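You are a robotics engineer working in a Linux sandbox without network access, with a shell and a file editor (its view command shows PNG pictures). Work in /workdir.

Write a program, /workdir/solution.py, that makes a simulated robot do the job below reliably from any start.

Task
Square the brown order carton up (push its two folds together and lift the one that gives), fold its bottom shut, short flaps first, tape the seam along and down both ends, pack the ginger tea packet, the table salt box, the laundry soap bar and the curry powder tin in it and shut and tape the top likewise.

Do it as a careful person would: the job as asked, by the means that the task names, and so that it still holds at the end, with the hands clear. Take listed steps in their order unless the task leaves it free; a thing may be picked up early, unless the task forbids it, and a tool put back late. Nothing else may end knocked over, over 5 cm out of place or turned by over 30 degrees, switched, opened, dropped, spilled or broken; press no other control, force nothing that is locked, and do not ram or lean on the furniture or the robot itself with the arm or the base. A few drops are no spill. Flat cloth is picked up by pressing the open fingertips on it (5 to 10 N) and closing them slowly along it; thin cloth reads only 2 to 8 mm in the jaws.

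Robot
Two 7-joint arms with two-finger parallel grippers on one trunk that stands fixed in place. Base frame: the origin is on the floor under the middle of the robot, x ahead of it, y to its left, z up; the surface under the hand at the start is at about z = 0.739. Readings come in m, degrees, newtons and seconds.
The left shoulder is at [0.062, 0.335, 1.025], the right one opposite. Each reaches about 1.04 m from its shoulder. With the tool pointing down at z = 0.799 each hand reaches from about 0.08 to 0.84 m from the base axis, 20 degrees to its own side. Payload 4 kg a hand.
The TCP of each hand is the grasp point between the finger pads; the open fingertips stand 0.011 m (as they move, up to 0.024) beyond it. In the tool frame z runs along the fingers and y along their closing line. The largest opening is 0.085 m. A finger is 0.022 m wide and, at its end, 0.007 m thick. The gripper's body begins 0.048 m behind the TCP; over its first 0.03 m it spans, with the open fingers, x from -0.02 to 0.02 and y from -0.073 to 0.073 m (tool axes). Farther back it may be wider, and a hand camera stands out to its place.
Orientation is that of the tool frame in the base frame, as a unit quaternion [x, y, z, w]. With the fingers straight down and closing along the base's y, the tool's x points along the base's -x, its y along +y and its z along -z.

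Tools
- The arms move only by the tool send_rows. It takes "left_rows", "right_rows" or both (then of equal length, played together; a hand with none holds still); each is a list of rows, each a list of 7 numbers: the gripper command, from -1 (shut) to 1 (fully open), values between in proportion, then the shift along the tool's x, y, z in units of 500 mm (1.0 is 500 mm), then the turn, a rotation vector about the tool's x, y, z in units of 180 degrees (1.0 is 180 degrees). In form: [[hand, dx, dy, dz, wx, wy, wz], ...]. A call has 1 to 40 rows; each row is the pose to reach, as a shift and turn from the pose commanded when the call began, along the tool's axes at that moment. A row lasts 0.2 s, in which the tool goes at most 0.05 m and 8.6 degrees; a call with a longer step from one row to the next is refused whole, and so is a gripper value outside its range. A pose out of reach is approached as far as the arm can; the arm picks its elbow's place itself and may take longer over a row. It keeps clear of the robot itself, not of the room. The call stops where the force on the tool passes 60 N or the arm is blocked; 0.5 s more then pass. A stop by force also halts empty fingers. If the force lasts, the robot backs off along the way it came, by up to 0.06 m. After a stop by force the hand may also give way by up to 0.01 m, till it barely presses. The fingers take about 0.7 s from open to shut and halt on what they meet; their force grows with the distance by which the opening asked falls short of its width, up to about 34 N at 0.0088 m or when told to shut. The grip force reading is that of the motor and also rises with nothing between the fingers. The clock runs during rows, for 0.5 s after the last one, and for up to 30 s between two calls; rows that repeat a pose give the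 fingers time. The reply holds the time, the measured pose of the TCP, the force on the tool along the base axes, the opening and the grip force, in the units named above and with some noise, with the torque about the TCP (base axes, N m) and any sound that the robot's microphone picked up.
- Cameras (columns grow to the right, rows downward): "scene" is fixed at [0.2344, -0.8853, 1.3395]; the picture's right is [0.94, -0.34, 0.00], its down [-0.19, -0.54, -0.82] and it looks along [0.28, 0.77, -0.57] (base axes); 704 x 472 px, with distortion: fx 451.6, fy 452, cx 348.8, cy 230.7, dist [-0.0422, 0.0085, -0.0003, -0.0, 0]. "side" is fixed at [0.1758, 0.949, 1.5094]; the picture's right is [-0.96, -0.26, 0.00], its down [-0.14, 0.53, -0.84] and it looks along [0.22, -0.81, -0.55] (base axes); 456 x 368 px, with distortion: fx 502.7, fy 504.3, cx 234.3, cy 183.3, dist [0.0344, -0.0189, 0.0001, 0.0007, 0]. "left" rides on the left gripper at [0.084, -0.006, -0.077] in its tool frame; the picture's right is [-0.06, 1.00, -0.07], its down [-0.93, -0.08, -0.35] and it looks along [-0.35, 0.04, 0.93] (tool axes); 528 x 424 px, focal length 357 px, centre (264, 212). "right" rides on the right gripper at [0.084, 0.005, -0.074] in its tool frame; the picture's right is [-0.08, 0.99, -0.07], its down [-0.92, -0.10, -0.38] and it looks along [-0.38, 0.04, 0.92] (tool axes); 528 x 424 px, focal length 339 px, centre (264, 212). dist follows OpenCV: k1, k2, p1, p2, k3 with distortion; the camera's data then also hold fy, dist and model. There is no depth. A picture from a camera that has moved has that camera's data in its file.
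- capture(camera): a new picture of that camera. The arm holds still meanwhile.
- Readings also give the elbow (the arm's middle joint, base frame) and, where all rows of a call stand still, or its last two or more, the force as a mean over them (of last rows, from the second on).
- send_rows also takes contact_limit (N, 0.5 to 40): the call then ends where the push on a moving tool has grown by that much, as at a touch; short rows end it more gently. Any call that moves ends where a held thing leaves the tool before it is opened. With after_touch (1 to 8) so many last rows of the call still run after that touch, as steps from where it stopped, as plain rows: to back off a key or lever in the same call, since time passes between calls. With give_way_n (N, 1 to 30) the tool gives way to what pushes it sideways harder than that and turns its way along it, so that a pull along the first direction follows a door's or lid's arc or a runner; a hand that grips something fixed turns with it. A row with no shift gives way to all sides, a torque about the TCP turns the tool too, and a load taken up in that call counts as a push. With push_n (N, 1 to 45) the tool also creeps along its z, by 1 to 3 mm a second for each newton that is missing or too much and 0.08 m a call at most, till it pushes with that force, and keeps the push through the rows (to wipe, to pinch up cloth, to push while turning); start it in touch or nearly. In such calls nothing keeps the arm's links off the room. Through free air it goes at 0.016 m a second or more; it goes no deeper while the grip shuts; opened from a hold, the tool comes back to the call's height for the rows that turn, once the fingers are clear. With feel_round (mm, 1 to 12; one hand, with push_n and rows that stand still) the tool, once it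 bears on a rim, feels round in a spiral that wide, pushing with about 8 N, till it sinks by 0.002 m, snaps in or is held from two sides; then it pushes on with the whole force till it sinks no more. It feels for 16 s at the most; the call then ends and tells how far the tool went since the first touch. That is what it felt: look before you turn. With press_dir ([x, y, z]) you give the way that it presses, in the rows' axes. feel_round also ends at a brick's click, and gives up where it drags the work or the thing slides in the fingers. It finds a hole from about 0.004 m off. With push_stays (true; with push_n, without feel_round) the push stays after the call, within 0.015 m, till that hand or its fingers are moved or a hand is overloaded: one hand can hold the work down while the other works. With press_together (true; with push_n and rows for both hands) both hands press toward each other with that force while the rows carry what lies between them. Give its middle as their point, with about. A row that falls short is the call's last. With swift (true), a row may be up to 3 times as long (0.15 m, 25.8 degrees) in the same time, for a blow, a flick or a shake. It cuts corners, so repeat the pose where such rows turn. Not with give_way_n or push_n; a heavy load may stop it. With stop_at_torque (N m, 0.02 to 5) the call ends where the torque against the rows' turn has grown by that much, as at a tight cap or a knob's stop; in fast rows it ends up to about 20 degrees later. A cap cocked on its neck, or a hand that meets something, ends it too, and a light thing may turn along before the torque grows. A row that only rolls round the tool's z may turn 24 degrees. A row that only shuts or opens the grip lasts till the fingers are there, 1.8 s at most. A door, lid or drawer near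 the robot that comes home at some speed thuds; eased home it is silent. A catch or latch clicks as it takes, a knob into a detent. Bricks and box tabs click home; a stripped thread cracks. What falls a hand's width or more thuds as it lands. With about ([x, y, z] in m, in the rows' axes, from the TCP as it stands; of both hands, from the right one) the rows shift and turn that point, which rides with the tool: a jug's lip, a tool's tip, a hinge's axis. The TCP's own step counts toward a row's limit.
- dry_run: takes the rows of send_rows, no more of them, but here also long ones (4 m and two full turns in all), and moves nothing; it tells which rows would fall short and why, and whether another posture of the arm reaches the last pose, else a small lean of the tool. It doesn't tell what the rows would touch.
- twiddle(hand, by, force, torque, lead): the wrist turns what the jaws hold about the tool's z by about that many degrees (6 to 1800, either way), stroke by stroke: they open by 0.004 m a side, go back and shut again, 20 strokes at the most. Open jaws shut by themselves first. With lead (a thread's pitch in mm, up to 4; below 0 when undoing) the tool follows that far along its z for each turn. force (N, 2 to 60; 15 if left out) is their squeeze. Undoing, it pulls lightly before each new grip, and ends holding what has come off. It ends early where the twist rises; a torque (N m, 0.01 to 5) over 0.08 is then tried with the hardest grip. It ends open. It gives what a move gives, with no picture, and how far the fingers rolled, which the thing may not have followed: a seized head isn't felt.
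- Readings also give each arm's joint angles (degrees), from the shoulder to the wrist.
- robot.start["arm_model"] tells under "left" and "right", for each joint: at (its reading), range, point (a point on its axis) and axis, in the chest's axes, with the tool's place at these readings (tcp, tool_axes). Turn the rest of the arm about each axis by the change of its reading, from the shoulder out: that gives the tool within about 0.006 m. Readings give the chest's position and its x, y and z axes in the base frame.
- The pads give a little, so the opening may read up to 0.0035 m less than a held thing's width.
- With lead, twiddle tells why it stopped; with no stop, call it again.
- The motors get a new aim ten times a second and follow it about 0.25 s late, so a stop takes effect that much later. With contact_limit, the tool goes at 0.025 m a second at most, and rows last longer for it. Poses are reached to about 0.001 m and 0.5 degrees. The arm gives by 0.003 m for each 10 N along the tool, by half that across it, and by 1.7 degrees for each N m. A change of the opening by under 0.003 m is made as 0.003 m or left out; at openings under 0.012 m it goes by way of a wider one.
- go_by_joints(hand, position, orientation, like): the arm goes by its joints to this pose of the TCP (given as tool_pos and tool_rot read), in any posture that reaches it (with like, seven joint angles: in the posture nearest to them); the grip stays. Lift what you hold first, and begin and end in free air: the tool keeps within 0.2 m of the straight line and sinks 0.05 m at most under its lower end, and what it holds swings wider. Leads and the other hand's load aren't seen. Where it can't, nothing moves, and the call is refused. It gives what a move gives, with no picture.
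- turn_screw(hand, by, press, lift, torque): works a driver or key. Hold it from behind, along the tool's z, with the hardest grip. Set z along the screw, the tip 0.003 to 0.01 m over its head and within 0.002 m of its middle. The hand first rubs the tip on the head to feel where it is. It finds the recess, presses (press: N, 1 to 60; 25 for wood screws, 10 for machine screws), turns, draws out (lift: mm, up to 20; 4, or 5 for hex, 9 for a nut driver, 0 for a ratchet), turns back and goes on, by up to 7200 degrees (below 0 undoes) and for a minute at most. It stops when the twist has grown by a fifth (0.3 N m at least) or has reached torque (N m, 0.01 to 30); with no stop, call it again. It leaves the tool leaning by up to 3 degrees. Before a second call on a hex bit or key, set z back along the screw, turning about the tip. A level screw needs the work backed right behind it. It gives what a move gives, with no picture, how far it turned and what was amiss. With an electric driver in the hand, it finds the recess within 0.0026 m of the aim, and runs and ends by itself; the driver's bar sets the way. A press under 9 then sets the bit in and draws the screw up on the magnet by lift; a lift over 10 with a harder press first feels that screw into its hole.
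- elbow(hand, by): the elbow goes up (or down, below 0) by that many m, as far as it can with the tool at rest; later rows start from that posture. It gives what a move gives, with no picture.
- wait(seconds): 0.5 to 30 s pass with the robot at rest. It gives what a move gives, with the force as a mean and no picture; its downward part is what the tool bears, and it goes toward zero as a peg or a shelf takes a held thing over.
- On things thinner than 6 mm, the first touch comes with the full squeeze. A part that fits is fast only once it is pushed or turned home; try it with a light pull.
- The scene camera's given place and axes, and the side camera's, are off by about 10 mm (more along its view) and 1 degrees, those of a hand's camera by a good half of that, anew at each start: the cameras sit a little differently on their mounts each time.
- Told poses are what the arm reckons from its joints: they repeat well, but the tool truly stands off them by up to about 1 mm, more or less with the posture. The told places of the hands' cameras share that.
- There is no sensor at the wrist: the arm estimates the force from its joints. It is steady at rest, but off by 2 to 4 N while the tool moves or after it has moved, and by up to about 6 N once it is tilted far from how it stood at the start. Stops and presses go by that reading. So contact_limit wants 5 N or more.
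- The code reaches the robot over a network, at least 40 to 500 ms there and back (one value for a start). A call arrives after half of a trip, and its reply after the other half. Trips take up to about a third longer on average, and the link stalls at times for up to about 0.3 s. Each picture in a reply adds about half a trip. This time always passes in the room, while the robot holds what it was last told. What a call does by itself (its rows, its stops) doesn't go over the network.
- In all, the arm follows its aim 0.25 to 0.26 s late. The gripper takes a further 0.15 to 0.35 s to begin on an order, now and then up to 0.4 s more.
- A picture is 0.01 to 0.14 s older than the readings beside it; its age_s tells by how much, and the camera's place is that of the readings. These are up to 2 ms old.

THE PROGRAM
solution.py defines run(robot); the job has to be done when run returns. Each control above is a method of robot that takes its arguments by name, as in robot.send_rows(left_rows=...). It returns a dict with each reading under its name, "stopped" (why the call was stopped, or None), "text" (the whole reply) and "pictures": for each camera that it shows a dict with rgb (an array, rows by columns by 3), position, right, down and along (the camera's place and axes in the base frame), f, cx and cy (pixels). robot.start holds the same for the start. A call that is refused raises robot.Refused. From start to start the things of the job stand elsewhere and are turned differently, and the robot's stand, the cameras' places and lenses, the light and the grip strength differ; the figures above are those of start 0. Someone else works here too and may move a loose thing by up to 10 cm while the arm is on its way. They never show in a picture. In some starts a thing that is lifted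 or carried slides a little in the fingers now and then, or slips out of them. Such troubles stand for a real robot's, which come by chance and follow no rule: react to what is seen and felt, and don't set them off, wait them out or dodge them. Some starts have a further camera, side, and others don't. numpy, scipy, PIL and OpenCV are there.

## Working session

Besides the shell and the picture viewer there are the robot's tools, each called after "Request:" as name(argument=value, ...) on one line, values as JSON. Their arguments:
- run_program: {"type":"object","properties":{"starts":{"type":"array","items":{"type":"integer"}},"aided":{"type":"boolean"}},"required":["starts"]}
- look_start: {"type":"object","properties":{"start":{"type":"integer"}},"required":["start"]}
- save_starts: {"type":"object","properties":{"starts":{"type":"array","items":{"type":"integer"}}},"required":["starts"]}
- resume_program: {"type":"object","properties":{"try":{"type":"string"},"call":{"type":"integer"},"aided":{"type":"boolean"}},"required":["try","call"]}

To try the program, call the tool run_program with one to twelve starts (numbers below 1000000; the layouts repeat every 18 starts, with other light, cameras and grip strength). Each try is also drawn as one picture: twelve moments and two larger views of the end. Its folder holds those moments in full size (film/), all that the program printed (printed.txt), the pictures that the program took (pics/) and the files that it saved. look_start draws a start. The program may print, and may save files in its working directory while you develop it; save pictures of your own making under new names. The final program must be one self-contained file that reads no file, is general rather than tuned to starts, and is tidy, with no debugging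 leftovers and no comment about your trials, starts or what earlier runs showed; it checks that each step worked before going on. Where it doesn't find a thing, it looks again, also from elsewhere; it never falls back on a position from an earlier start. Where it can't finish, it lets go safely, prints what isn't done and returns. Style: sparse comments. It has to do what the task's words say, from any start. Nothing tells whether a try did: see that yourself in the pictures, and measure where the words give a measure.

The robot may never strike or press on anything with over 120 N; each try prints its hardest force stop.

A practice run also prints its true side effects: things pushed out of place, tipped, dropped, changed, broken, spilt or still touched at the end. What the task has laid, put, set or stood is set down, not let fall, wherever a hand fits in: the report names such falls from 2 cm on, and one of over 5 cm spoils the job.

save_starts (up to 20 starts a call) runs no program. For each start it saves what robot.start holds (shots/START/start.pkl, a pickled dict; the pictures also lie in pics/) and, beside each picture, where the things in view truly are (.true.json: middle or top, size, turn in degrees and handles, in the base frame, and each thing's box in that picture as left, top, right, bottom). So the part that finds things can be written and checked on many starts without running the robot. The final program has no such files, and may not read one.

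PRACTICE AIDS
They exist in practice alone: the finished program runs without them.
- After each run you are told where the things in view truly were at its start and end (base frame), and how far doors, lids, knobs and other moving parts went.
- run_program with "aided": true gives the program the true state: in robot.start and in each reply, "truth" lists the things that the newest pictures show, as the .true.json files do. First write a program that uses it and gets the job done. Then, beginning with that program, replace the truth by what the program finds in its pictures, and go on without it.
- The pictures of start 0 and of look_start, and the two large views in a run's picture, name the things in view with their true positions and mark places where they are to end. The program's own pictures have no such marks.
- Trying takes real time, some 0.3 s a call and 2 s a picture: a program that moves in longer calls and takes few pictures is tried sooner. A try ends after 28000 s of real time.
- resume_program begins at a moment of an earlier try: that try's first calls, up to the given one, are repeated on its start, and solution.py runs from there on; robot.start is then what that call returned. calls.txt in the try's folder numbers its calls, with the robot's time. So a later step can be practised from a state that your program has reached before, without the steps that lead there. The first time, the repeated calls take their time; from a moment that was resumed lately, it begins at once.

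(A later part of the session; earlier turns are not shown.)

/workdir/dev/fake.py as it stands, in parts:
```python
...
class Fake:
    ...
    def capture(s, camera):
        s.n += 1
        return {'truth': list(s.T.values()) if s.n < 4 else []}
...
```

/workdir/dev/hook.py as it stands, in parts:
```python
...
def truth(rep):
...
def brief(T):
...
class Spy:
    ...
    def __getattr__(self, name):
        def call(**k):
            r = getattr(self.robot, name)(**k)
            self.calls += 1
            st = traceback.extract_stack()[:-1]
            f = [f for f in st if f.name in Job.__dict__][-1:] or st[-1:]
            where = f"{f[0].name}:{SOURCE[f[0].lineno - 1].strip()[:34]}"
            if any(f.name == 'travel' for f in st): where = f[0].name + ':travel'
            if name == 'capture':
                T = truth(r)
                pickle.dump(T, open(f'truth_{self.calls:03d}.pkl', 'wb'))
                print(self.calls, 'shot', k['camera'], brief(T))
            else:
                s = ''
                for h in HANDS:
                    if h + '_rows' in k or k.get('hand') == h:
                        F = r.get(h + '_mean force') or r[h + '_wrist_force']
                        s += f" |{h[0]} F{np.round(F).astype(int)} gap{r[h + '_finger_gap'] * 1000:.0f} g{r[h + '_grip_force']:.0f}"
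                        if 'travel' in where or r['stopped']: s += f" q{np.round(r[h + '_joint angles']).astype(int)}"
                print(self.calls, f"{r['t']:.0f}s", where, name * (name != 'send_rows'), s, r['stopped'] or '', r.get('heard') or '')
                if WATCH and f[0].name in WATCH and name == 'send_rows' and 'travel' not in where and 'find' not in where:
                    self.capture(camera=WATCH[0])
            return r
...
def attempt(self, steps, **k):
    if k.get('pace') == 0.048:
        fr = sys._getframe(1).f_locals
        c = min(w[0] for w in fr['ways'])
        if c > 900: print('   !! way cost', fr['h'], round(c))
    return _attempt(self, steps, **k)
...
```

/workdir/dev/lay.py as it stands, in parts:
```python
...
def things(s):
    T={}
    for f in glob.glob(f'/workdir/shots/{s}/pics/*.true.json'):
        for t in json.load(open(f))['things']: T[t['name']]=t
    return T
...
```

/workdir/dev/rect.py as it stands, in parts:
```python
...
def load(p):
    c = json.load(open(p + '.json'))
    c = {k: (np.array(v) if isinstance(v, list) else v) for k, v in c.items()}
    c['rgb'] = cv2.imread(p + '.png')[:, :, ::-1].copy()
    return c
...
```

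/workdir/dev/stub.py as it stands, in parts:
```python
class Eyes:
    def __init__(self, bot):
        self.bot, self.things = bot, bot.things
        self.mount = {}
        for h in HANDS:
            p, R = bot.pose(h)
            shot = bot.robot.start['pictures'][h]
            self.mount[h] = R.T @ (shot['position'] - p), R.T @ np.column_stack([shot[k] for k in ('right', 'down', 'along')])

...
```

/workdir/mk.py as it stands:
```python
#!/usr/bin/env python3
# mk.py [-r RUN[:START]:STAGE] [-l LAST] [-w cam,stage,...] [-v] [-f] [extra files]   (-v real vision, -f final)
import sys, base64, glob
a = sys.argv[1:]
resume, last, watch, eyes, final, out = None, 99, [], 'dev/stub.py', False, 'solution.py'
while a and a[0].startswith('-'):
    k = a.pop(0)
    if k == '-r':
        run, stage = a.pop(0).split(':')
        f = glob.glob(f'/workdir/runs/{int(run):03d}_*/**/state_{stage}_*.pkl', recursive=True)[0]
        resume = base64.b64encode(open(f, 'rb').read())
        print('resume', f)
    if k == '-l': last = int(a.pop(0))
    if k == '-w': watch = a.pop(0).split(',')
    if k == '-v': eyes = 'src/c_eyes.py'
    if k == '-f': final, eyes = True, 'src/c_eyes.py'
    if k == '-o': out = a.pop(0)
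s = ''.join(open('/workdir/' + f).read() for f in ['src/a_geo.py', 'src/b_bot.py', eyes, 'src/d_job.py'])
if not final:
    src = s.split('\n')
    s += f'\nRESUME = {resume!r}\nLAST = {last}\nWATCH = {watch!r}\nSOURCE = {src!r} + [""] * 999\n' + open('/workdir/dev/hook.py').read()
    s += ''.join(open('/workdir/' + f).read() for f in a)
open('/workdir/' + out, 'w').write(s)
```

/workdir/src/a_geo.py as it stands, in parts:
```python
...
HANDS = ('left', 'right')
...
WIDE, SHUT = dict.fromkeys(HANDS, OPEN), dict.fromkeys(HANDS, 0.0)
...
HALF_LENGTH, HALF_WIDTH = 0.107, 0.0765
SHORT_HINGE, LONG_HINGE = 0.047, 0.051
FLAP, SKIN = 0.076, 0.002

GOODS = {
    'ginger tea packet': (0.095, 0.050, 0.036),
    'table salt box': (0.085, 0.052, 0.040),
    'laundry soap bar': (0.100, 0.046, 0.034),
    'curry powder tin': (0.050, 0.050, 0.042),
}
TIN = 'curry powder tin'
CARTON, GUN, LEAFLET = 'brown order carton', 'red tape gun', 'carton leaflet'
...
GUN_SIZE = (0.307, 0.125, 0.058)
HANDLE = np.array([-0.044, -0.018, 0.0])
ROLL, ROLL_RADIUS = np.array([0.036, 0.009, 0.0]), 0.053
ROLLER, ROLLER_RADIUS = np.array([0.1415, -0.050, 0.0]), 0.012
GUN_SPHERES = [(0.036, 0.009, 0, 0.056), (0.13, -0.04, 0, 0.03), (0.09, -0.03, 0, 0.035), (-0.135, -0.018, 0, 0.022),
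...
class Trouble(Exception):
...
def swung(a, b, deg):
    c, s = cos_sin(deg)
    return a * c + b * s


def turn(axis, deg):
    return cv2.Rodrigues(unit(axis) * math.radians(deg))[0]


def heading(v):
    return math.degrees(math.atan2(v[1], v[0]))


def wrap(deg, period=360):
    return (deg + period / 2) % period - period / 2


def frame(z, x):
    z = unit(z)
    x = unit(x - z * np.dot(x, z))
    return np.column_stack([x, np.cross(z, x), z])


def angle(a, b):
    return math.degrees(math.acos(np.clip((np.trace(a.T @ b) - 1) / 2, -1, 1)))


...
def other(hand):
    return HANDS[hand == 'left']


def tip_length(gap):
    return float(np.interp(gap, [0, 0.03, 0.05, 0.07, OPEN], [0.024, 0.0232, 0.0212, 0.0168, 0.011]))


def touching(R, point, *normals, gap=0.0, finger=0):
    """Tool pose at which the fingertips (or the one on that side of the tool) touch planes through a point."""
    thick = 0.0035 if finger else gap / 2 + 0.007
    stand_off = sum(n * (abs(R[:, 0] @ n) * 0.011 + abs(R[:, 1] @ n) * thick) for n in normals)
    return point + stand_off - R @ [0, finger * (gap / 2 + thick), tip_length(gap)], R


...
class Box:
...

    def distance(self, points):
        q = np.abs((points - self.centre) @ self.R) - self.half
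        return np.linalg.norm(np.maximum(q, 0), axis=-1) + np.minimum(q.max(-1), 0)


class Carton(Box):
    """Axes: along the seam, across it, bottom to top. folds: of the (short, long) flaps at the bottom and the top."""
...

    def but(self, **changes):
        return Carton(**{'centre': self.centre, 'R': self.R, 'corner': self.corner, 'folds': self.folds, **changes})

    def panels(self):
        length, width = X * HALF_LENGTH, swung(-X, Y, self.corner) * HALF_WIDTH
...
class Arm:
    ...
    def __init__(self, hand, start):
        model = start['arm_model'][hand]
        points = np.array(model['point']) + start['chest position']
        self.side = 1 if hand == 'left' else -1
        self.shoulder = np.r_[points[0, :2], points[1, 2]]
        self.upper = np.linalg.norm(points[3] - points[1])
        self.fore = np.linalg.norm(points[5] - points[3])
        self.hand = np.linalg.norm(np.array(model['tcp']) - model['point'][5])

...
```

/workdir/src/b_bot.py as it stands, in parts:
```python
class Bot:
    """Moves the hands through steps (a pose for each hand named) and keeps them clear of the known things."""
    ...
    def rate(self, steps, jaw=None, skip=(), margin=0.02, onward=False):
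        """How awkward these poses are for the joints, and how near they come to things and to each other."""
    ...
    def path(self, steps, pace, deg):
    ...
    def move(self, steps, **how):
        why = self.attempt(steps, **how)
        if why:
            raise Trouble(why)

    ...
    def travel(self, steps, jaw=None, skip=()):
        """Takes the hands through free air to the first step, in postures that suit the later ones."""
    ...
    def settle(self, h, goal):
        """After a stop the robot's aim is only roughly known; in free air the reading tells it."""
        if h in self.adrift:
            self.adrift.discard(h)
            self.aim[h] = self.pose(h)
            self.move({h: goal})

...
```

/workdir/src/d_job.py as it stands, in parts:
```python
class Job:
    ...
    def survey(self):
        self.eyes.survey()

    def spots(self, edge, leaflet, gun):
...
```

View /workdir/v/a.png

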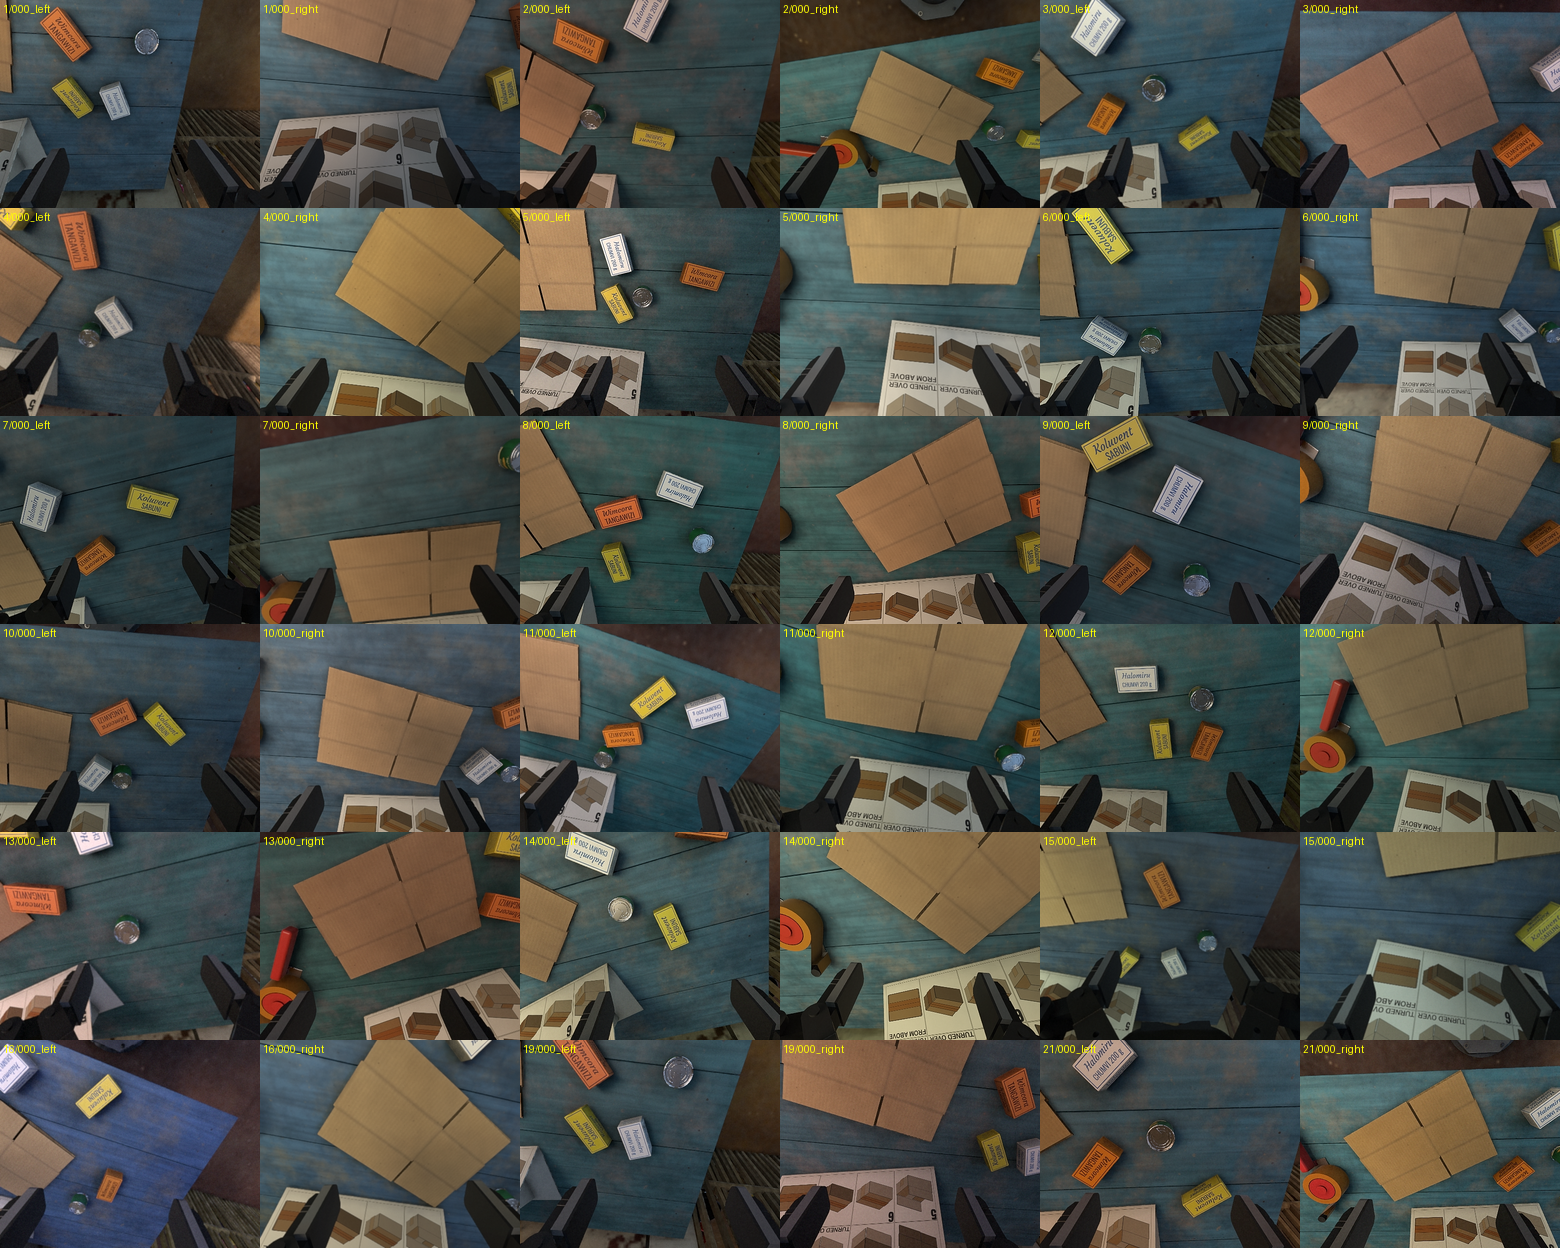

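```bash
cd /workdir && cat > src/c_eyes.py <<'E'


TEA, SALT, SOAP = list(GOODS)[:3]
# log(red / green), log(green / blue) and their spreads
COLOURS = {CARTON: (0.24, 0.32, 0.09, 0.12), TEA: (0.53, 0.70, 0.10, 0.25), SALT: (0.01, 0.01, 0.08, 0.10),
           SOAP: (0.11, 0.83, 0.09, 0.18), GUN: (0.80, 0.10, 0.17, 0.14)}
VIEW_DISTANCE = {CARTON: 0.44, GUN: 0.38, LEAFLET: 0.6}


def cuboid(centre, size):
    return np.array(centre) + np.array(list(itertools.product((-0.5, 0.5), repeat=3))) * size


def parts(name, thing):
    """The convex pieces of a thing that show its colour, each as corner points in the base frame."""
    if name == CARTON:
        quads = thing.panels()
        normals = np.cross(quads[:, 1] - quads[:, 0], quads[:, 2] - quads[:, 1])[:, None]
        normals *= SKIN / np.linalg.norm(normals, axis=2, keepdims=True)
        local = np.concatenate([quads + normals, quads - normals], 1)
    elif name == GUN:
        local = [cuboid(*GUN_GRIP), np.array([HUB + swung(X, Y, deg) * HUB_RADIUS for deg in range(0, 360, 10)])]
    else:
        local = [cuboid((0, 0, 0), 2 * thing.half)]
    return [thing.centre + points @ thing.R.T for points in local]


def fill(mask, outlines, value):
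    for points in outlines:
        cv2.fillConvexPoly(mask, cv2.convexHull(np.clip(points * 16, -1e6, 1e6).round().astype(np.int32)), value, shift=4)
    return mask


class Shot:
    """A picture of a hand camera, sorted by colour. `fix` corrects the camera's place and axes."""

    def __init__(self, picture, fix):
        self.rgb, self.fix = picture['rgb'].astype(np.float32), fix
        self.place = np.array(picture['position'])
        self.axes = np.column_stack([picture[k] for k in ('right', 'down', 'along')])
        self.focal, self.middle = picture['f'], np.array([picture['cx'], picture['cy']]) - 0.5
        tone = np.log(cv2.GaussianBlur(self.rgb, (0, 0), 0.8) + 8)
        self.light, self.hue = tone.mean(2), -np.diff(tone, axis=2)
        bluish = (self.hue[..., 0] < -0.1) & (self.hue.sum(2) < -0.15)
        bluish |= bluish.mean() < 0.02
        table = (*np.minimum(np.median(self.hue[bluish], 0), (-0.17, 0.07)), 0.09, 0.11)
        label = np.argmin([(((self.hue - c[:2]) / c[2:]) ** 2).sum(2) for c in (*COLOURS.values(), table)], 0)
        label[self.light < 3.2] = -1
        self.masks = {name: label == k for k, name in enumerate((*COLOURS, 'table'))}
        bright = self.light > np.median(self.light[bluish]) + 0.2
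        self.masks[LEAFLET] = (self.masks[SALT] | self.masks[CARTON]) & bright
        self.masks[SALT] &= bright

    def mask(self, name):
        size = {CARTON: 3, LEAFLET: 9}.get(name, 7)
        return cv2.morphologyEx(self.masks[name].astype(np.float32), cv2.MORPH_CLOSE, np.ones((size, size))) * 2 - 1

    def erase(self, name, thing):
        body = parts(name, thing) if name != GUN else [thing.centre + cuboid(ROLL, (0.11, 0.11, 0.06)) @ thing.R.T]
        covered = fill(np.zeros(self.light.shape, np.uint8), map(self.pixels, body), 1)
        for key in COLOURS.keys() - {name} | {LEAFLET}:
            self.masks[key] &= cv2.dilate(covered, np.ones((5, 5))) == 0

    def pixels(self, points, fix=None):
        fix = self.fix if fix is None else fix
        local = ((points - self.place) @ self.axes - fix[:3]) @ cv2.Rodrigues(fix[3:])[0]
        return self.middle + self.focal * local[..., :2] / np.maximum(local[..., 2:], 0.01)

    def cast(self, points, height):
        eye = self.place + self.axes @ self.fix[:3]
        return eye + (points - eye) * (height - eye[2]) / (points[..., 2:] - eye[2])

    def at(self, image, pixels):
        return cv2.remap(image, pixels.astype(np.float32), None, cv2.INTER_LINEAR)

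    def plan(self, image, centre, reach, cell):
        """The image laid out on a level grid round that point, and the grid."""
        span = np.arange(-round(reach / cell), round(reach / cell) + 1) * cell
        grid = centre + span[:, None, None] * X + span[None, :, None] * Y
        return self.at(image, self.pixels(grid)), grid

    def match(self, name, thing, reach, yaws):
        """Score (1 is a full match) and pose of the best overlap of the thing's outline with its colour."""
        if name == TIN and thing.R[2, 2] > 0.5:
            return self.match_lid(thing, reach)
        size = np.linalg.norm(thing.half) * 1.5 + 0.02
        cell = size / 50
        seen, grid = self.plan(self.mask(name), thing.centre, reach + size, cell)
        far = np.linalg.norm(grid - thing.centre, axis=2) > reach
        found = []
        for yaw in yaws:
            turned = thing.but(R=turn(Z, yaw) @ thing.R)
            outlines = [(self.cast(p, thing.centre[2]) - thing.centre)[:, 1::-1] / cell + 50 for p in parts(name, turned)]
            inside = fill(np.zeros((101, 101), np.float32), outlines, 1)
            rim = cv2.dilate(inside, np.ones((11, 11))) - inside
            score = cv2.filter2D(seen, -1, 0.65 * inside / inside.sum() - 0.35 * rim / rim.sum()) - 9 * far
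            found.append((score.max(), turned.but(centre=grid.reshape(-1, 3)[score.argmax()])))
        return max(found, key=lambda f: f[0])

    def match_lid(self, tin, reach):
        """The tin is known by the rings on its lid."""
        top = tin.centre + Z * tin.half[2]
        light, grid = self.plan(self.light, top, reach, 0.001)
        coloured = self.plan(np.float32(self.masks[GUN] | self.masks[TEA] | self.masks[SOAP]), top, reach, 0.001)[0]
        dx, dy = np.gradient(light)
        slope = (dx + 1j * dy) ** 2 / (dx * dx + dy * dy + 0.03 ** 2)
        span = np.arange(-28, 29)
        spoke = span[:, None] + 1j * span
        rings = np.exp(2j * np.angle(spoke)) * (np.abs(np.abs(spoke) - 20) < 6.5)
        score = (cv2.filter2D(slope.real, -1, rings.real) + cv2.filter2D(slope.imag, -1, rings.imag)) / np.abs(rings).sum()
        score = 2 * score - 2 * cv2.blur(coloured, (35, 35))
        return score.max(), tin.but(centre=grid.reshape(-1, 3)[score.argmax()] - Z * tin.half[2])

    def edges(self, name, thing, window):
        """Points on the thing's outline (as blends of two corners), their normals, where the picture has the edge,
        and the share of the outline that has one."""
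        outlines = [self.pixels(p) for p in parts(name, thing)]
        corners = np.concatenate(outlines)
        samples, first = [], 0
        for points in outlines:
            hull = cv2.convexHull(points.astype(np.float32), returnPoints=False)[:, 0] + first
            first += len(points)
            for i, j in zip(hull, np.roll(hull, -1)):
                n = min(int(np.linalg.norm(corners[j] - corners[i]) / 4), 150)
                samples += [(i, j, (k + 0.5) / n) for k in range(n)]
        i, j, s = (np.array(column) for column in zip(*samples))
        run = corners[j] - corners[i]
        at = corners[i] + run * s[:, None]
        normal = run[:, ::-1] * [1, -1] / np.linalg.norm(run, axis=1, keepdims=True)
        free = fill(np.ones(self.light.shape, np.float32), outlines, 0)
        outer = (self.at(free, at[:, None] + normal[:, None] * [[2], [5]]) > 0.99).all(1)
        offsets = np.arange(-window - 4, window + 5)
        colour = self.at(self.mask(name), at[:, None] + normal[:, None] * offsets[:, None])
        drop = cv2.filter2D(colour, -1, np.array([[1.0] * 4 + [0] + [-1] * 4]) / 8)[:, 4:-4]
        best = (drop - 0.01 * np.abs(offsets[4:-4])).argmax(1)
        at = at + normal * (best - window)[:, None]
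        across = self.at(self.rgb, at[:, None] + normal[:, None] * np.arange(-3, 4)[:, None])
        step = across[:, :1] - across[:, -1:]
        share = np.clip(((across - across[:, -1:]) * step).sum(2) / ((step ** 2).sum(2) + 1), 0, 1)
        at += normal * (share.sum(1, keepdims=True) - 3.5)
        keep = outer & (drop.max(1) > 0.75)
        return i[keep], j[keep], s[keep, None], normal[keep], at[keep], outer.sum()


class Eyes:
    def __init__(self, bot):
        self.bot, self.things = bot, bot.things
        self.fix = {h: np.zeros(6) for h in HANDS}
        self.top = np.zeros((0, 2), np.float32)
        self.mount = {}
        for h in HANDS:
            (p, R), shot = bot.pose(h), Shot(bot.robot.start['pictures'][h], self.fix[h])
            self.mount[h] = R.T @ (shot.place - p), R.T @ shot.axes

    def shoot(self, h):
        return Shot(self.bot.robot.capture(camera=h)['pictures'][h], self.fix[h])

    def viewpoint(self, h, target, distance, slant, veer, roll):
        away = swung(X, Y, heading(target - self.bot.arm[h].shoulder) - veer * self.bot.arm[h].side)
        along = swung(-Z, away, slant)
        place, axes = self.mount[h]
        R = turn(along, roll) @ frame(along, np.cross(away, Z)) @ turn(X, -3) @ axes.T
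        return target - along * distance - R @ place, R

    def view(self, h, target, distance, slants=(0, 12, 25, 40), veers=(0, 30), rolls=(-60, 0, 60)):
        bot = self.bot

        def awkward(option):
            pose = self.viewpoint(h, target, distance, *option)
            return bot.rate({**bot.aim, h: pose}, margin=0.06) + 0.2 * angle(pose[1], bot.aim[h][1]) + 3 * option[0]

        pose = self.viewpoint(h, target, distance, *min(itertools.product(slants, veers, rolls), key=awkward))
        bot.travel({h: pose})
        return self.shoot(h)

    def park(self, h):
        pose = self.viewpoint(h, np.array([0.55, 0.15 if h == 'left' else -0.47, 0.74]), 0.6, 15, 0, 0)
        if np.linalg.norm(pose[0] - self.bot.aim[h][0]) > 0.01:
            self.bot.travel({h: pose})

    def fit(self, name, thing, shots, calibrate=False):
        """Moves the thing's outline onto the edges in the pictures. Returns the share that fits, and the thing."""
        spread = np.array([0.03, 0.03, 15, 10, 10, 10] + ([0.005] * 3 + [0.01] * 3) * 2 * calibrate)

        def model(x):
            moved = {'centre': thing.centre + [x[0], x[1], 0], 'R': turn(Z, x[2]) @ thing.R}
            if name == CARTON and thing.corner > 20:
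                moved['corner'] = thing.corner + x[3]
                moved['folds'] = [np.add(fold, x[4:6] * (fold[1] < 80 and end * thing.R[2, 2] > 0.5))
                                  for end, fold in zip((-1, 1), thing.folds)]
            return thing.but(**moved)

        def fixes(x):
            return [shot.fix + (x[6:12] if shot.fix is self.fix['left'] else x[12:]) if calibrate else shot.fix
                    for shot in shots]

        def misfit(x):
            corners = np.concatenate(parts(name, model(x)))
            gaps = []
            for shot, fix, (i, j, s, normal, at, _) in zip(shots, fixes(x), edges):
                uv = shot.pixels(corners, fix)
                gaps.append(((uv[i] + (uv[j] - uv[i]) * s - at) * normal).sum(1))
            return np.concatenate(gaps)

        x = np.zeros(len(spread))
        for window in (16, 8, 4, 3):
            edges = [shot.seen_with(fix).edges(name, model(x), window) for shot, fix in zip(shots, fixes(x))]
            for _ in range(3):
                weight = 0.5 / np.hypot(1, misfit(x) * 4 / window)
                x = least_squares(lambda y: np.r_[misfit(y * spread) * weight, y], x / spread, max_nfev=3).x * spread
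        share = (np.abs(misfit(x)) < 2).sum() / max(20, sum(e[-1] for e in edges))
        if calibrate:
            self.fix['left'] += x[6:12]
            self.fix['right'] += x[12:]
        return share, model(x)

    def lying(self, name, place):
        """The ways in which a thing can lie on the table."""
        if name == CARTON:
            return [self.things.get(CARTON, Carton(Z * (self.bot.table + FLAT_MIDDLE), frame(X, Y), 2))]
        if name == LEAFLET:
            return [Box(Z * (self.bot.table + 0.132), frame(swung(Z, X, 27), X), (0.004, 0.42, 0.297))]
        if name == GUN:
            return [Box(Z * (self.bot.table + GUN_SIZE[2] / 2), np.eye(3), GUN_SIZE)]
        faces = [np.eye(3), turn(X, 90), turn(Y, 90)][:2 if name == TIN else 3]
        return [Box(Z * (self.bot.table + np.abs(R[2]) @ GOODS[name] / 2), R, GOODS[name]) for R in faces]
E
python3 - <<'E'
p='/workdir/src/a_geo.py'
s=open(p).read()
s=s.replace('''    def distance(self, points):''','''    def but(self, **changes):
        return Box(**{'centre': self.centre, 'R': self.R, 'size': 2 * self.half, **changes})

    def distance(self, points):''')
s=s.replace("ROLL, ROLL_RADIUS = np.array([0.036, 0.009, 0.0]), 0.053\n","""GUN_GRIP = (-0.087, -0.018, 0.0), (0.132, 0.020, 0.030)
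ROLL = np.array([0.036, 0.009, 0.0])
HUB, HUB_RADIUS = ROLL + Z * 0.025, 0.037
""")
s=s.replace("FLAP, SKIN = 0.076, 0.002\n","FLAP, SKIN = 0.076, 0.002\nFLAT_MIDDLE = 0.0065\n")
open(p,'w').write(s)
E
ls runs/012_start17/pics runs/011_start17/pics runs/010_start17/pics runs/009_start17/pics | tr '\n' ' '
```

```text
ls: cannot access 'runs/012_start17/pics': No such file or directory
ls: cannot access 'runs/011_start17/pics': No such file or directory
ls: cannot access 'runs/010_start17/pics': No such file or directory
ls: cannot access 'runs/009_start17/pics': No such file or directory
```

```bash
cd /workdir && python3 - <<'E'
p='/workdir/src/c_eyes.py'
s=open(p).read()
s=s[:s.index('    def lying(')]
s+='''    def shapes(self, name):
        """The ways in which a thing can lie on the table."""
        table = self.bot.table
        if name == CARTON:
            return [self.things.get(CARTON) or Carton(Z * (table + FLAT_MIDDLE), frame(X, Y), 2)]
        if name == LEAFLET:
            return [Box(Z * (table + 0.132), frame(swung(Z, X, 27), X), (0.004, 0.42, 0.297))]
        a, b, c = GOODS.get(name, GUN_SIZE)
        sizes = [(a, b, c), (a, c, b), (b, c, a)][:1 if name in (GUN, TIN) else 3]
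        return [Box(Z * (table + size[2] / 2), np.eye(3), size) for size in sizes]

    def seek(self, name, shots, near=None):
        """Score and rough pose of the best match in these pictures, near a place or anywhere."""
        yaws = {CARTON: range(-48, 49, 8), LEAFLET: range(-32, 33, 8), GUN: range(0, 360, 8)}.get(name, range(0, 180, 12))
        shape, found = self.shapes(name)[0], []
        for shot in shots:
            middle = shot.cast(shot.place + shot.axes[:, 2], shape.centre[2]) if near is None else near
            thing = shape.but(centre=np.r_[middle[:2], shape.centre[2]])
            thing = shot.match(name, thing, 0.45 if near is None else 0.14, yaws)[1]
            for _ in range(2):
                score, thing = shot.match(name, thing, 0.05, range(-6, 7, 2))
            found.append((score, thing))
        return max(found, key=lambda f: f[0])

    def search(self, name, shots=()):
        """Looks over the whole table, from more places if need be."""
        shots = list(shots)
        places = [('left', 0.5, 0.1), ('right', 0.5, -0.35), ('right', 0.75, -0.25), ('left', 0.7, 0.25),
                  ('right', 0.65, -0.65), ('left', 0.35, 0.35), ('right', 0.35, -0.6)]
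        while True:
            score, thing = self.seek(name, shots) if shots else (0, None)
            if score > MATCH:
                self.things[name] = thing
                return thing
            if not places:
                raise Trouble(f'the {name} is not to be seen')
            h, x, y = places.pop(0)
            self.park(other(h))
            shots = [self.view(h, np.array([x, y, self.bot.table]), 0.55)]
            self.hide_others(name, shots)

    def hide_others(self, name, shots):
        for shot, big in itertools.product(shots, (CARTON, GUN, LEAFLET)):
            if big in self.things and name not in (big, CARTON):
                shot.erase(big, self.things[big])

    def find(self, name, hands=HANDS):
        """Looks at a thing from near by, and follows it if it is not where it was."""
        angles = {'slants': (25, 35), 'veers': (20, 45)} if len(hands) == 2 else {}
        for _ in range(4):
            known = self.things[name]
            for h in hands:
                self.view(h, known.centre, VIEW_DISTANCE.get(name, 0.25), shoot=False, **angles)
            shots = [self.shoot(h) for h in hands]
            self.hide_others(name, shots)
            score, thing = self.seek(name, shots, known.centre)
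            if score < MATCH:
                self.search(name)
                continue
            if name != TIN:
                ways = [shape.but(centre=np.r_[thing.centre[:2], shape.centre[2]], R=thing.R) for shape in self.shapes(name)]
                score, thing = max((self.fit(name, way, shots) for way in ways), key=lambda f: f[0])
            self.things[name] = thing
            if score > MATCH and np.linalg.norm(thing.centre - known.centre) < 0.04:
                return thing
        raise Trouble(f'the {name} does not look as it should')

    def to_edge(self, points):
        return np.array([cv2.pointPolygonTest(self.top, (float(p[0]), float(p[1])), True) for p in points])

    def survey(self, shots):
        """Finds the table top and all things on it."""
        seen = 0
        for shot in shots:
            mask, grid = shot.plan(np.float32(shot.masks['table']), np.array([0.6, -0.15, self.bot.table]), 0.8, 0.005)
            seen = np.maximum(seen, mask)
        seen = cv2.morphologyEx(np.uint8(cv2.blur(seen, (3, 3)) > 0.5), cv2.MORPH_OPEN, np.ones((7, 7)))
        top = max(cv2.findContours(seen, cv2.RETR_EXTERNAL, cv2.CHAIN_APPROX_SIMPLE)[0], key=cv2.contourArea)[:, 0]
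        self.top = cv2.convexHull(np.float32(grid[top[:, 1], top[:, 0], :2]))
        for name in (CARTON, GUN, LEAFLET, *GOODS):
            self.hide_others(name, shots)
            self.search(name, shots)

    def calibrate(self):
        """Sees the flat carton with each camera turned two ways, which tells how the cameras sit on the hands."""
        shots = []
        for h in HANDS:
            shots += [self.view(h, self.things[CARTON].centre, 0.44, rolls=(roll,)) for roll in (-70, 70)]
            self.park(h)
        flat = self.seek(CARTON, shots, self.things[CARTON].centre)[1]
        share, self.things[CARTON] = self.fit(CARTON, flat, shots, calibrate=True)
        return share, shots
'''
s=s.replace("VIEW_DISTANCE = {","MATCH = 0.45\nVIEW_DISTANCE = {").replace(", LEAFLET: 0.6}","}")
s=s.replace("rolls=(-60, 0, 60)):","rolls=(-60, 0, 60), shoot=True):").replace("        return self.shoot(h)\n\n    def park","        return shoot and self.shoot(h)\n\n    def park")
s=s.replace("def edges(self, name, thing, window):","def edges(self, name, thing, window, fix):").replace("outlines = [self.pixels(p) for p in parts(name, thing)]","outlines = [self.pixels(p, fix) for p in parts(name, thing)]")
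s=s.replace("shot.seen_with(fix).edges(name, model(x), window)","shot.edges(name, model(x), window, fix)")
open(p,'w').write(s)

p='/workdir/src/d_job.py'
s=open(p).read()
s=s.replace('''        self.eyes.survey()
''','''        bot, eyes = self.bot, self.eyes
        for h in HANDS:
            eyes.park(h)
        eyes.survey([eyes.shoot(h) for h in HANDS])
        self.feel_table()
        share, shots = eyes.calibrate()
        eyes.survey([eyes.shoot(h) for h in HANDS])

    def feel_table(self):
        bot = self.bot
        spots, lack = self.spots(0.05, 0.12, 0.08)
        lack += sum(np.maximum(0, 0.06 - self.things[name].distance(spots)) for name in (CARTON, *GOODS))
        spot = spots[(np.linalg.norm(spots - self.things[CARTON].centre, axis=1)
                      + np.abs(spots[:, 0] - 0.48) + 50 * lack).argmin()]

        def motion(h, facing):
            R = frame(-Z, swung(X, Y, facing))
            return [[{h: touching(R, np.r_[spot[:2], bot.table + height], Z)} for height in (0.1, 0.016, -0.022)]]

        (above, near, below), = bot.best(motion, HANDS, range(-90, 91, 45), jaw=SHUT, skip=())
        h, = above
        bot.travel([above, near], SHUT)
        bot.move(near, hold=2)
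        if not bot.attempt(below, pace=0.002, contact_limit=7):
            raise Trouble('the table is not where it was seen')
        rise = bot.pose(h)[0][2] - tip_length(0) - bot.table
        bot.table += rise
        for thing in self.things.values():
            thing.centre = thing.centre + Z * rise
        bot.move(above)
        bot.settle(h, above[h])
        self.eyes.park(h)
''')
open(p,'w').write(s)
p='/workdir/dev/hook.py'
s=open(p).read()
s=s.replace("                T = truth(r)\n","                T = self.T = truth(r)\n")
s=s.replace("pickle.dump(T, open(f'truth_{self.calls:03d}.pkl', 'wb'))","pickle.dump((k['camera'], T, r.get('pictures', {}).get(k['camera'])), open(f'shot_{self.calls:03d}.pkl', 'wb')) if k['camera'] in HANDS else 0")
s=s.replace("                print(self.calls, 'shot', k['camera'], brief(T))","                if k['camera'] not in HANDS: print(self.calls, 'shot', brief(T))")
s+='''

def versus(name, thing, T):
    if name not in T: return f'{name[:10]} at {thing.centre} y{heading(thing.R[:, 0]):.0f}'
    t = T[name]
    c = thing.centre
    if name == CARTON: c = c - thing.R @ swung(-X, Y, thing.corner) * HALF_WIDTH
    s = f"{name[:10]} err {((c - t['centre']) * 1000).round(1)} dy{wrap(heading(thing.R[:, 0]) - t['yaw'], 90):.1f}"
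    if name == CARTON: s += f' corner {thing.corner:.1f} folds {np.round(thing.folds).ravel()} | {brief(T)}'
    return s

if 'Shot' in globals():
    _find, _survey, _fit, _seek = Eyes.find, Eyes.survey, Eyes.fit, Eyes.seek
    LOG = []
    def find(self, name, *a, **k):
        LOG.clear()
        old = self.things[name]
        try:
            return _find(self, name, *a, **k)
        finally:
            t = self.things[name]
            print('   find', versus(name, t, self.bot.robot.T), 'moved', ((t.centre - old.centre) * 1000).round()[:2], round(angle(t.R, old.R)), LOG)
    def survey(self, shots):
        LOG.clear()
        _survey(self, shots)
        print('   table', round(self.bot.table, 4), self.bot.robot.T.get(TIN, {}).get('foot_top_z'), LOG, *[versus(n, t, self.bot.robot.T) + ';' for n, t in self.things.items() if n != 'trunk'])
    def fit(self, name, thing, shots, **k):
        r = _fit(self, name, thing, shots, **k)
        LOG.append(f'f{r[0]:.2f}')
        if k: print('   calibrated', round(r[0], 2), *[(f[:3] * 1000).round(1).tolist() + np.degrees(f[3:]).round(2).tolist() for f in self.fix.values()], versus(name, r[1], self.bot.robot.T)[:50])
        return r
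    def seek(self, *a, **k):
        r = _seek(self, *a, **k)
        LOG.append(f's{r[0]:.2f}')
        return r
    Eyes.find, Eyes.survey, Eyes.fit, Eyes.seek = find, survey, fit, seek
'''
open(p,'w').write(s)
E
sed -i "s#\[\], 'dev/stub.py', False#[], 'src/c_eyes.py', False#; s#if k == '-v': eyes = 'src/c_eyes.py'#if k == '-s': eyes = 'dev/stub.py'#" mk.py
cat > dev/vis.py <<'E'
import sys, pickle, glob, os, time, subprocess
sys.path.insert(0,'/workdir/dev')
subprocess.run(['/workdir/mk.py','-o','dev/_vis.py'])
exec(compile(open('/workdir/dev/_vis.py').read(),'/workdir/dev/_vis.py','exec'))
from lay import things
from rect import load
class R0:
    def __init__(s,n): s.start=pickle.load(open(f'/workdir/shots/{n}/start.pkl','rb')); s.T={}
def draw(shot, items):
    im=np.ascontiguousarray(shot.rgb.astype(np.uint8)[...,::-1])
    for n,t in items:
        for p in parts(n,t): cv2.polylines(im,[cv2.convexHull((shot.pixels(p)*16).astype(np.int32))],True,(0,255,0),1,cv2.LINE_AA,4)
    return im
def sheet(ims,cols,w=528):
    ims=[cv2.resize(i,(w,int(w*i.shape[0]/i.shape[1])),interpolation=cv2.INTER_AREA) for i in ims]; ims+=[ims[0]*0]*(-len(ims)%cols)
    cv2.imwrite('/workdir/v/a.png',np.vstack([np.hstack(ims[i:i+cols]) for i in range(0,len(ims),cols)]))
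E
cat > /tmp/v1.py <<'E'
exec(open('/workdir/dev/vis.py').read())
bot=Bot(R0(0)); e=Eyes(bot); bot.robot.T=things(0)
shots=[Shot(load(f'/workdir/runs/026_start0/pics/{f}'),e.fix[h]) for f,h in (('006_left','left'),('007_right','right'))]
MATCH=0
t=time.time(); e.survey(shots); print(time.time()-t)
ims=[]
for n in (CARTON,GUN,TEA,SALT,SOAP):
    s,e.things[n]=e.fit(n,e.things[n],shots); print(round(s,2),versus(n,e.things[n],things(0))[:60])
for s in shots:
    im=draw(s,[(n,t) for n,t in e.things.items() if n!='trunk'])
    cv2.polylines(im,[s.pixels(np.c_[e.top[:,0],[.74]*len(e.top)]).astype(np.int32)],True,(0,0,255)); ims.append(im)
sheet(ims,2)
E
python3 /tmp/v1.py
```

```text
   table 0.74 [0.739, 0.781] ['s0.92', 's0.83', 's0.34', 's0.80', 's0.94', 's0.91', 's0.67'] brown orde err [5.9 4.2 3.8] dy-1.0 corner 2.0 folds [0 0 0 0] | [0.46, -0.254, 0.74] y-91.0 t0; red tape g at [ 0.473 -0.599  0.769] y54; carton lea at [ 0.76  -0.217  0.872] y4; ginger tea err [-1.3  2.4  1. ] dy3.0; table salt err [-5.   1.9  1. ] dy-1.0; laundry so err [-3.2  3.9  1. ] dy0.0; curry powd err [-5.4 -2.4  1. ] dy-12.0;
2.3678672313690186
0.59 brown orde err [1.9 4.6 3.8] dy0.1 corner 2.0 folds [0 0 0 0
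0.94 red tape g at [ 0.472 -0.6    0.769] y54
0.63 ginger tea err [-2.4  3.3  1. ] dy0.0
1.0 table salt err [-6.4  2.7  1. ] dy-0.2
0.63 laundry so err [-4.6  5.2  1. ] dy0.3
```

View /workdir/v/a.png

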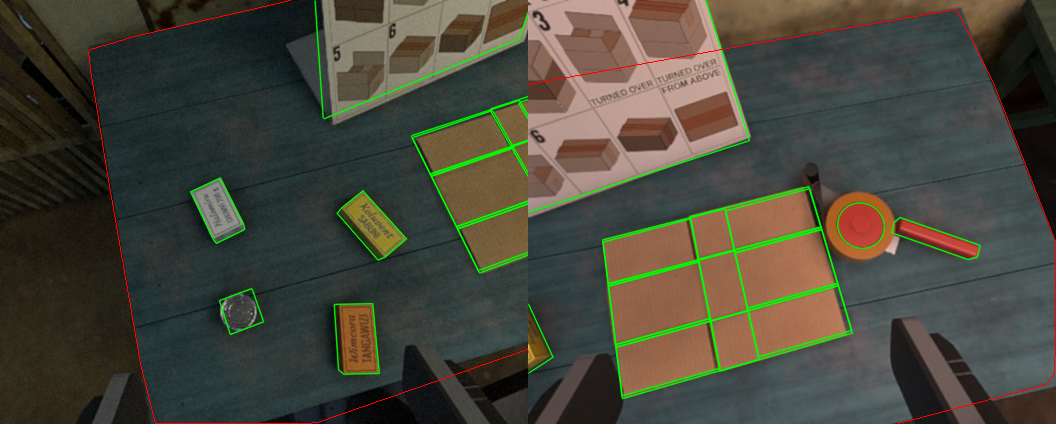

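```bash
cd /workdir && sed -i 's/            if score > MATCH:\r//; s/^            if score > MATCH:$/            if score > MATCH * (0.4 if name == LEAFLET else 1):/' src/c_eyes.py && cat > /tmp/v2.py <<'E'
exec(open('/workdir/dev/vis.py').read())
import collections
pos=collections.defaultdict(list); neg=collections.defaultdict(list)
for d in sorted(glob.glob('/workdir/shots/*')):
    s=int(os.path.basename(d)); T=things(s); bot=Bot(R0(s)); e=Eyes(bot); bot.table=T[TIN]['foot_top_z'][0]
    for h in HANDS:
        shot=Shot(bot.robot.start['pictures'][h],e.fix[h])
        for n in (CARTON,GUN,LEAFLET):
            sc,t=e.seek(n,[shot])
            if sc>0.15: shot.erase(n,t)
        for n in GOODS:
            uv=shot.pixels(np.array(T[n]['centre'])); sc,t=e.seek(n,[shot]); err=np.linalg.norm(t.centre-T[n]['centre'])
            inview=40<uv[0]<488 and 40<uv[1]<300
            if inview:
                f=e.fit(n,t,[shot])[0] if n!=TIN else 1
                pos[n].append((round(float(sc),2),round(float(f),2),s,h[0],round(err*1000)))
            if err>0.05: neg[n].append((round(float(sc),2),s,h[0],bool(inview)))
for n in GOODS:
    print(n,len(pos[n]),'low',sorted(pos[n])[:4],'fit',sorted(pos[n],key=lambda a:a[1])[:3],'err',sorted(pos[n],key=lambda a:-a[4])[:2],'false',sorted(neg[n])[-4:])
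E
python3 /tmp/v2.py
```

```text
ginger tea packet 20 low [(0.55, 0.55, 25, 'l', 12), (0.6, 0.26, 7, 'l', 17), (0.71, 0.49, 4, 'l', 6), (0.74, 0.75, 15, 'l', 9)] fit [(0.6, 0.26, 7, 'l', 17), (0.71, 0.49, 4, 'l', 6), (0.55, 0.55, 25, 'l', 12)] err [(0.85, 0.88, 11, 'l', 17), (0.85, 1.0, 16, 'l', 17)] false [(0.21, 8, 'r', False), (0.35, 7, 'r', False), (0.38, 5003, 'r', False), (0.55, 13, 'r', False)]
table salt box 25 low [(0.45, 0.43, 12, 'l', 363), (0.5, 0.55, 10, 'r', 11), (0.5, 0.7, 21, 'l', 4), (0.6, 0.6, 6, 'l', 3)] fit [(0.64, 0.39, 5, 'l', 4), (0.68, 0.41, 3, 'l', 7), (0.61, 0.42, 7, 'l', 11)] err [(0.45, 0.43, 12, 'l', 363), (0.95, 1.0, 11, 'l', 14)] false [(0.57, 16, 'r', False), (0.6, 12, 'r', False), (0.65, 17, 'l', False), (0.65, 23, 'r', False)]
laundry soap bar 28 low [(0.25, 0.34, 16, 'l', 4), (0.54, 0.62, 15, 'l', 19), (0.65, 0.46, 9, 'l', 2), (0.71, 0.79, 36, 'r', 5)] fit [(0.25, 0.34, 16, 'l', 4), (0.65, 0.46, 9, 'l', 2), (0.81, 0.51, 7, 'l', 6)] err [(0.54, 0.62, 15, 'l', 19), (0.88, 1.0, 1007, 'l', 14)] false [(0.11, 5004, 'r', False), (0.15, 13, 'l', False), (0.23, 4, 'l', False), (0.33, 4, 'r', False)]
curry powder tin 26 low [(0.5, 1.0, 4, 'l', 211), (0.57, 1.0, 2, 'r', 708), (0.58, 1.0, 15, 'l', 16), (0.59, 1.0, 2, 'l', 8)] fit [(0.8, 1.0, 0, 'l', 9), (0.78, 1.0, 1, 'l', 8), (0.77, 1.0, 1007, 'l', 17)] err [(0.57, 1.0, 2, 'r', 708), (0.66, 1.0, 13, 'l', 409)] false [(0.66, 13, 'l', True), (0.68, 14, 'r', False), (0.69, 23, 'r', False), (0.82, 18, 'l', False)]
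```

```bash
cd /workdir && cat >> dev/vis.py <<'E'
def labels(shot):
    im=np.zeros(shot.rgb.shape,np.uint8)
    for n,c in (('table',(90,60,0)),(CARTON,(60,110,160)),(TEA,(0,120,255)),(SOAP,(0,255,255)),(SALT,(255,255,255)),(GUN,(0,0,255)),(TIN,(0,255,0))):
        if n in shot.masks: im[shot.masks[n]]=c
    return im
E
cat > /tmp/v3.py <<'E'
exec(open('/workdir/dev/vis.py').read())
ims=[]
for s,h,n in eval(sys.argv[1]):
    T=things(s); bot=Bot(R0(s)); e=Eyes(bot); bot.table=T[TIN]['foot_top_z'][0]; h=HANDS[h]
    shot=Shot(bot.robot.start['pictures'][h],e.fix[h]); L=labels(shot); it=[]
    for k in (CARTON,GUN,LEAFLET):
        sc,t=e.seek(k,[shot])
        if sc>0.15: shot.erase(k,t); it.append((k,t))
    ims+=[draw(shot,it+[(n,e.seek(n,[shot])[1])]),L]
sheet(ims,4,390)
E
python3 /tmp/v3.py "[(12,0,SALT),(23,1,SALT),(5,0,SALT),(16,0,SOAP),(7,0,TEA),(18,0,TIN),(13,0,TIN),(4,0,TIN)]"
```

```text
(no output)
```

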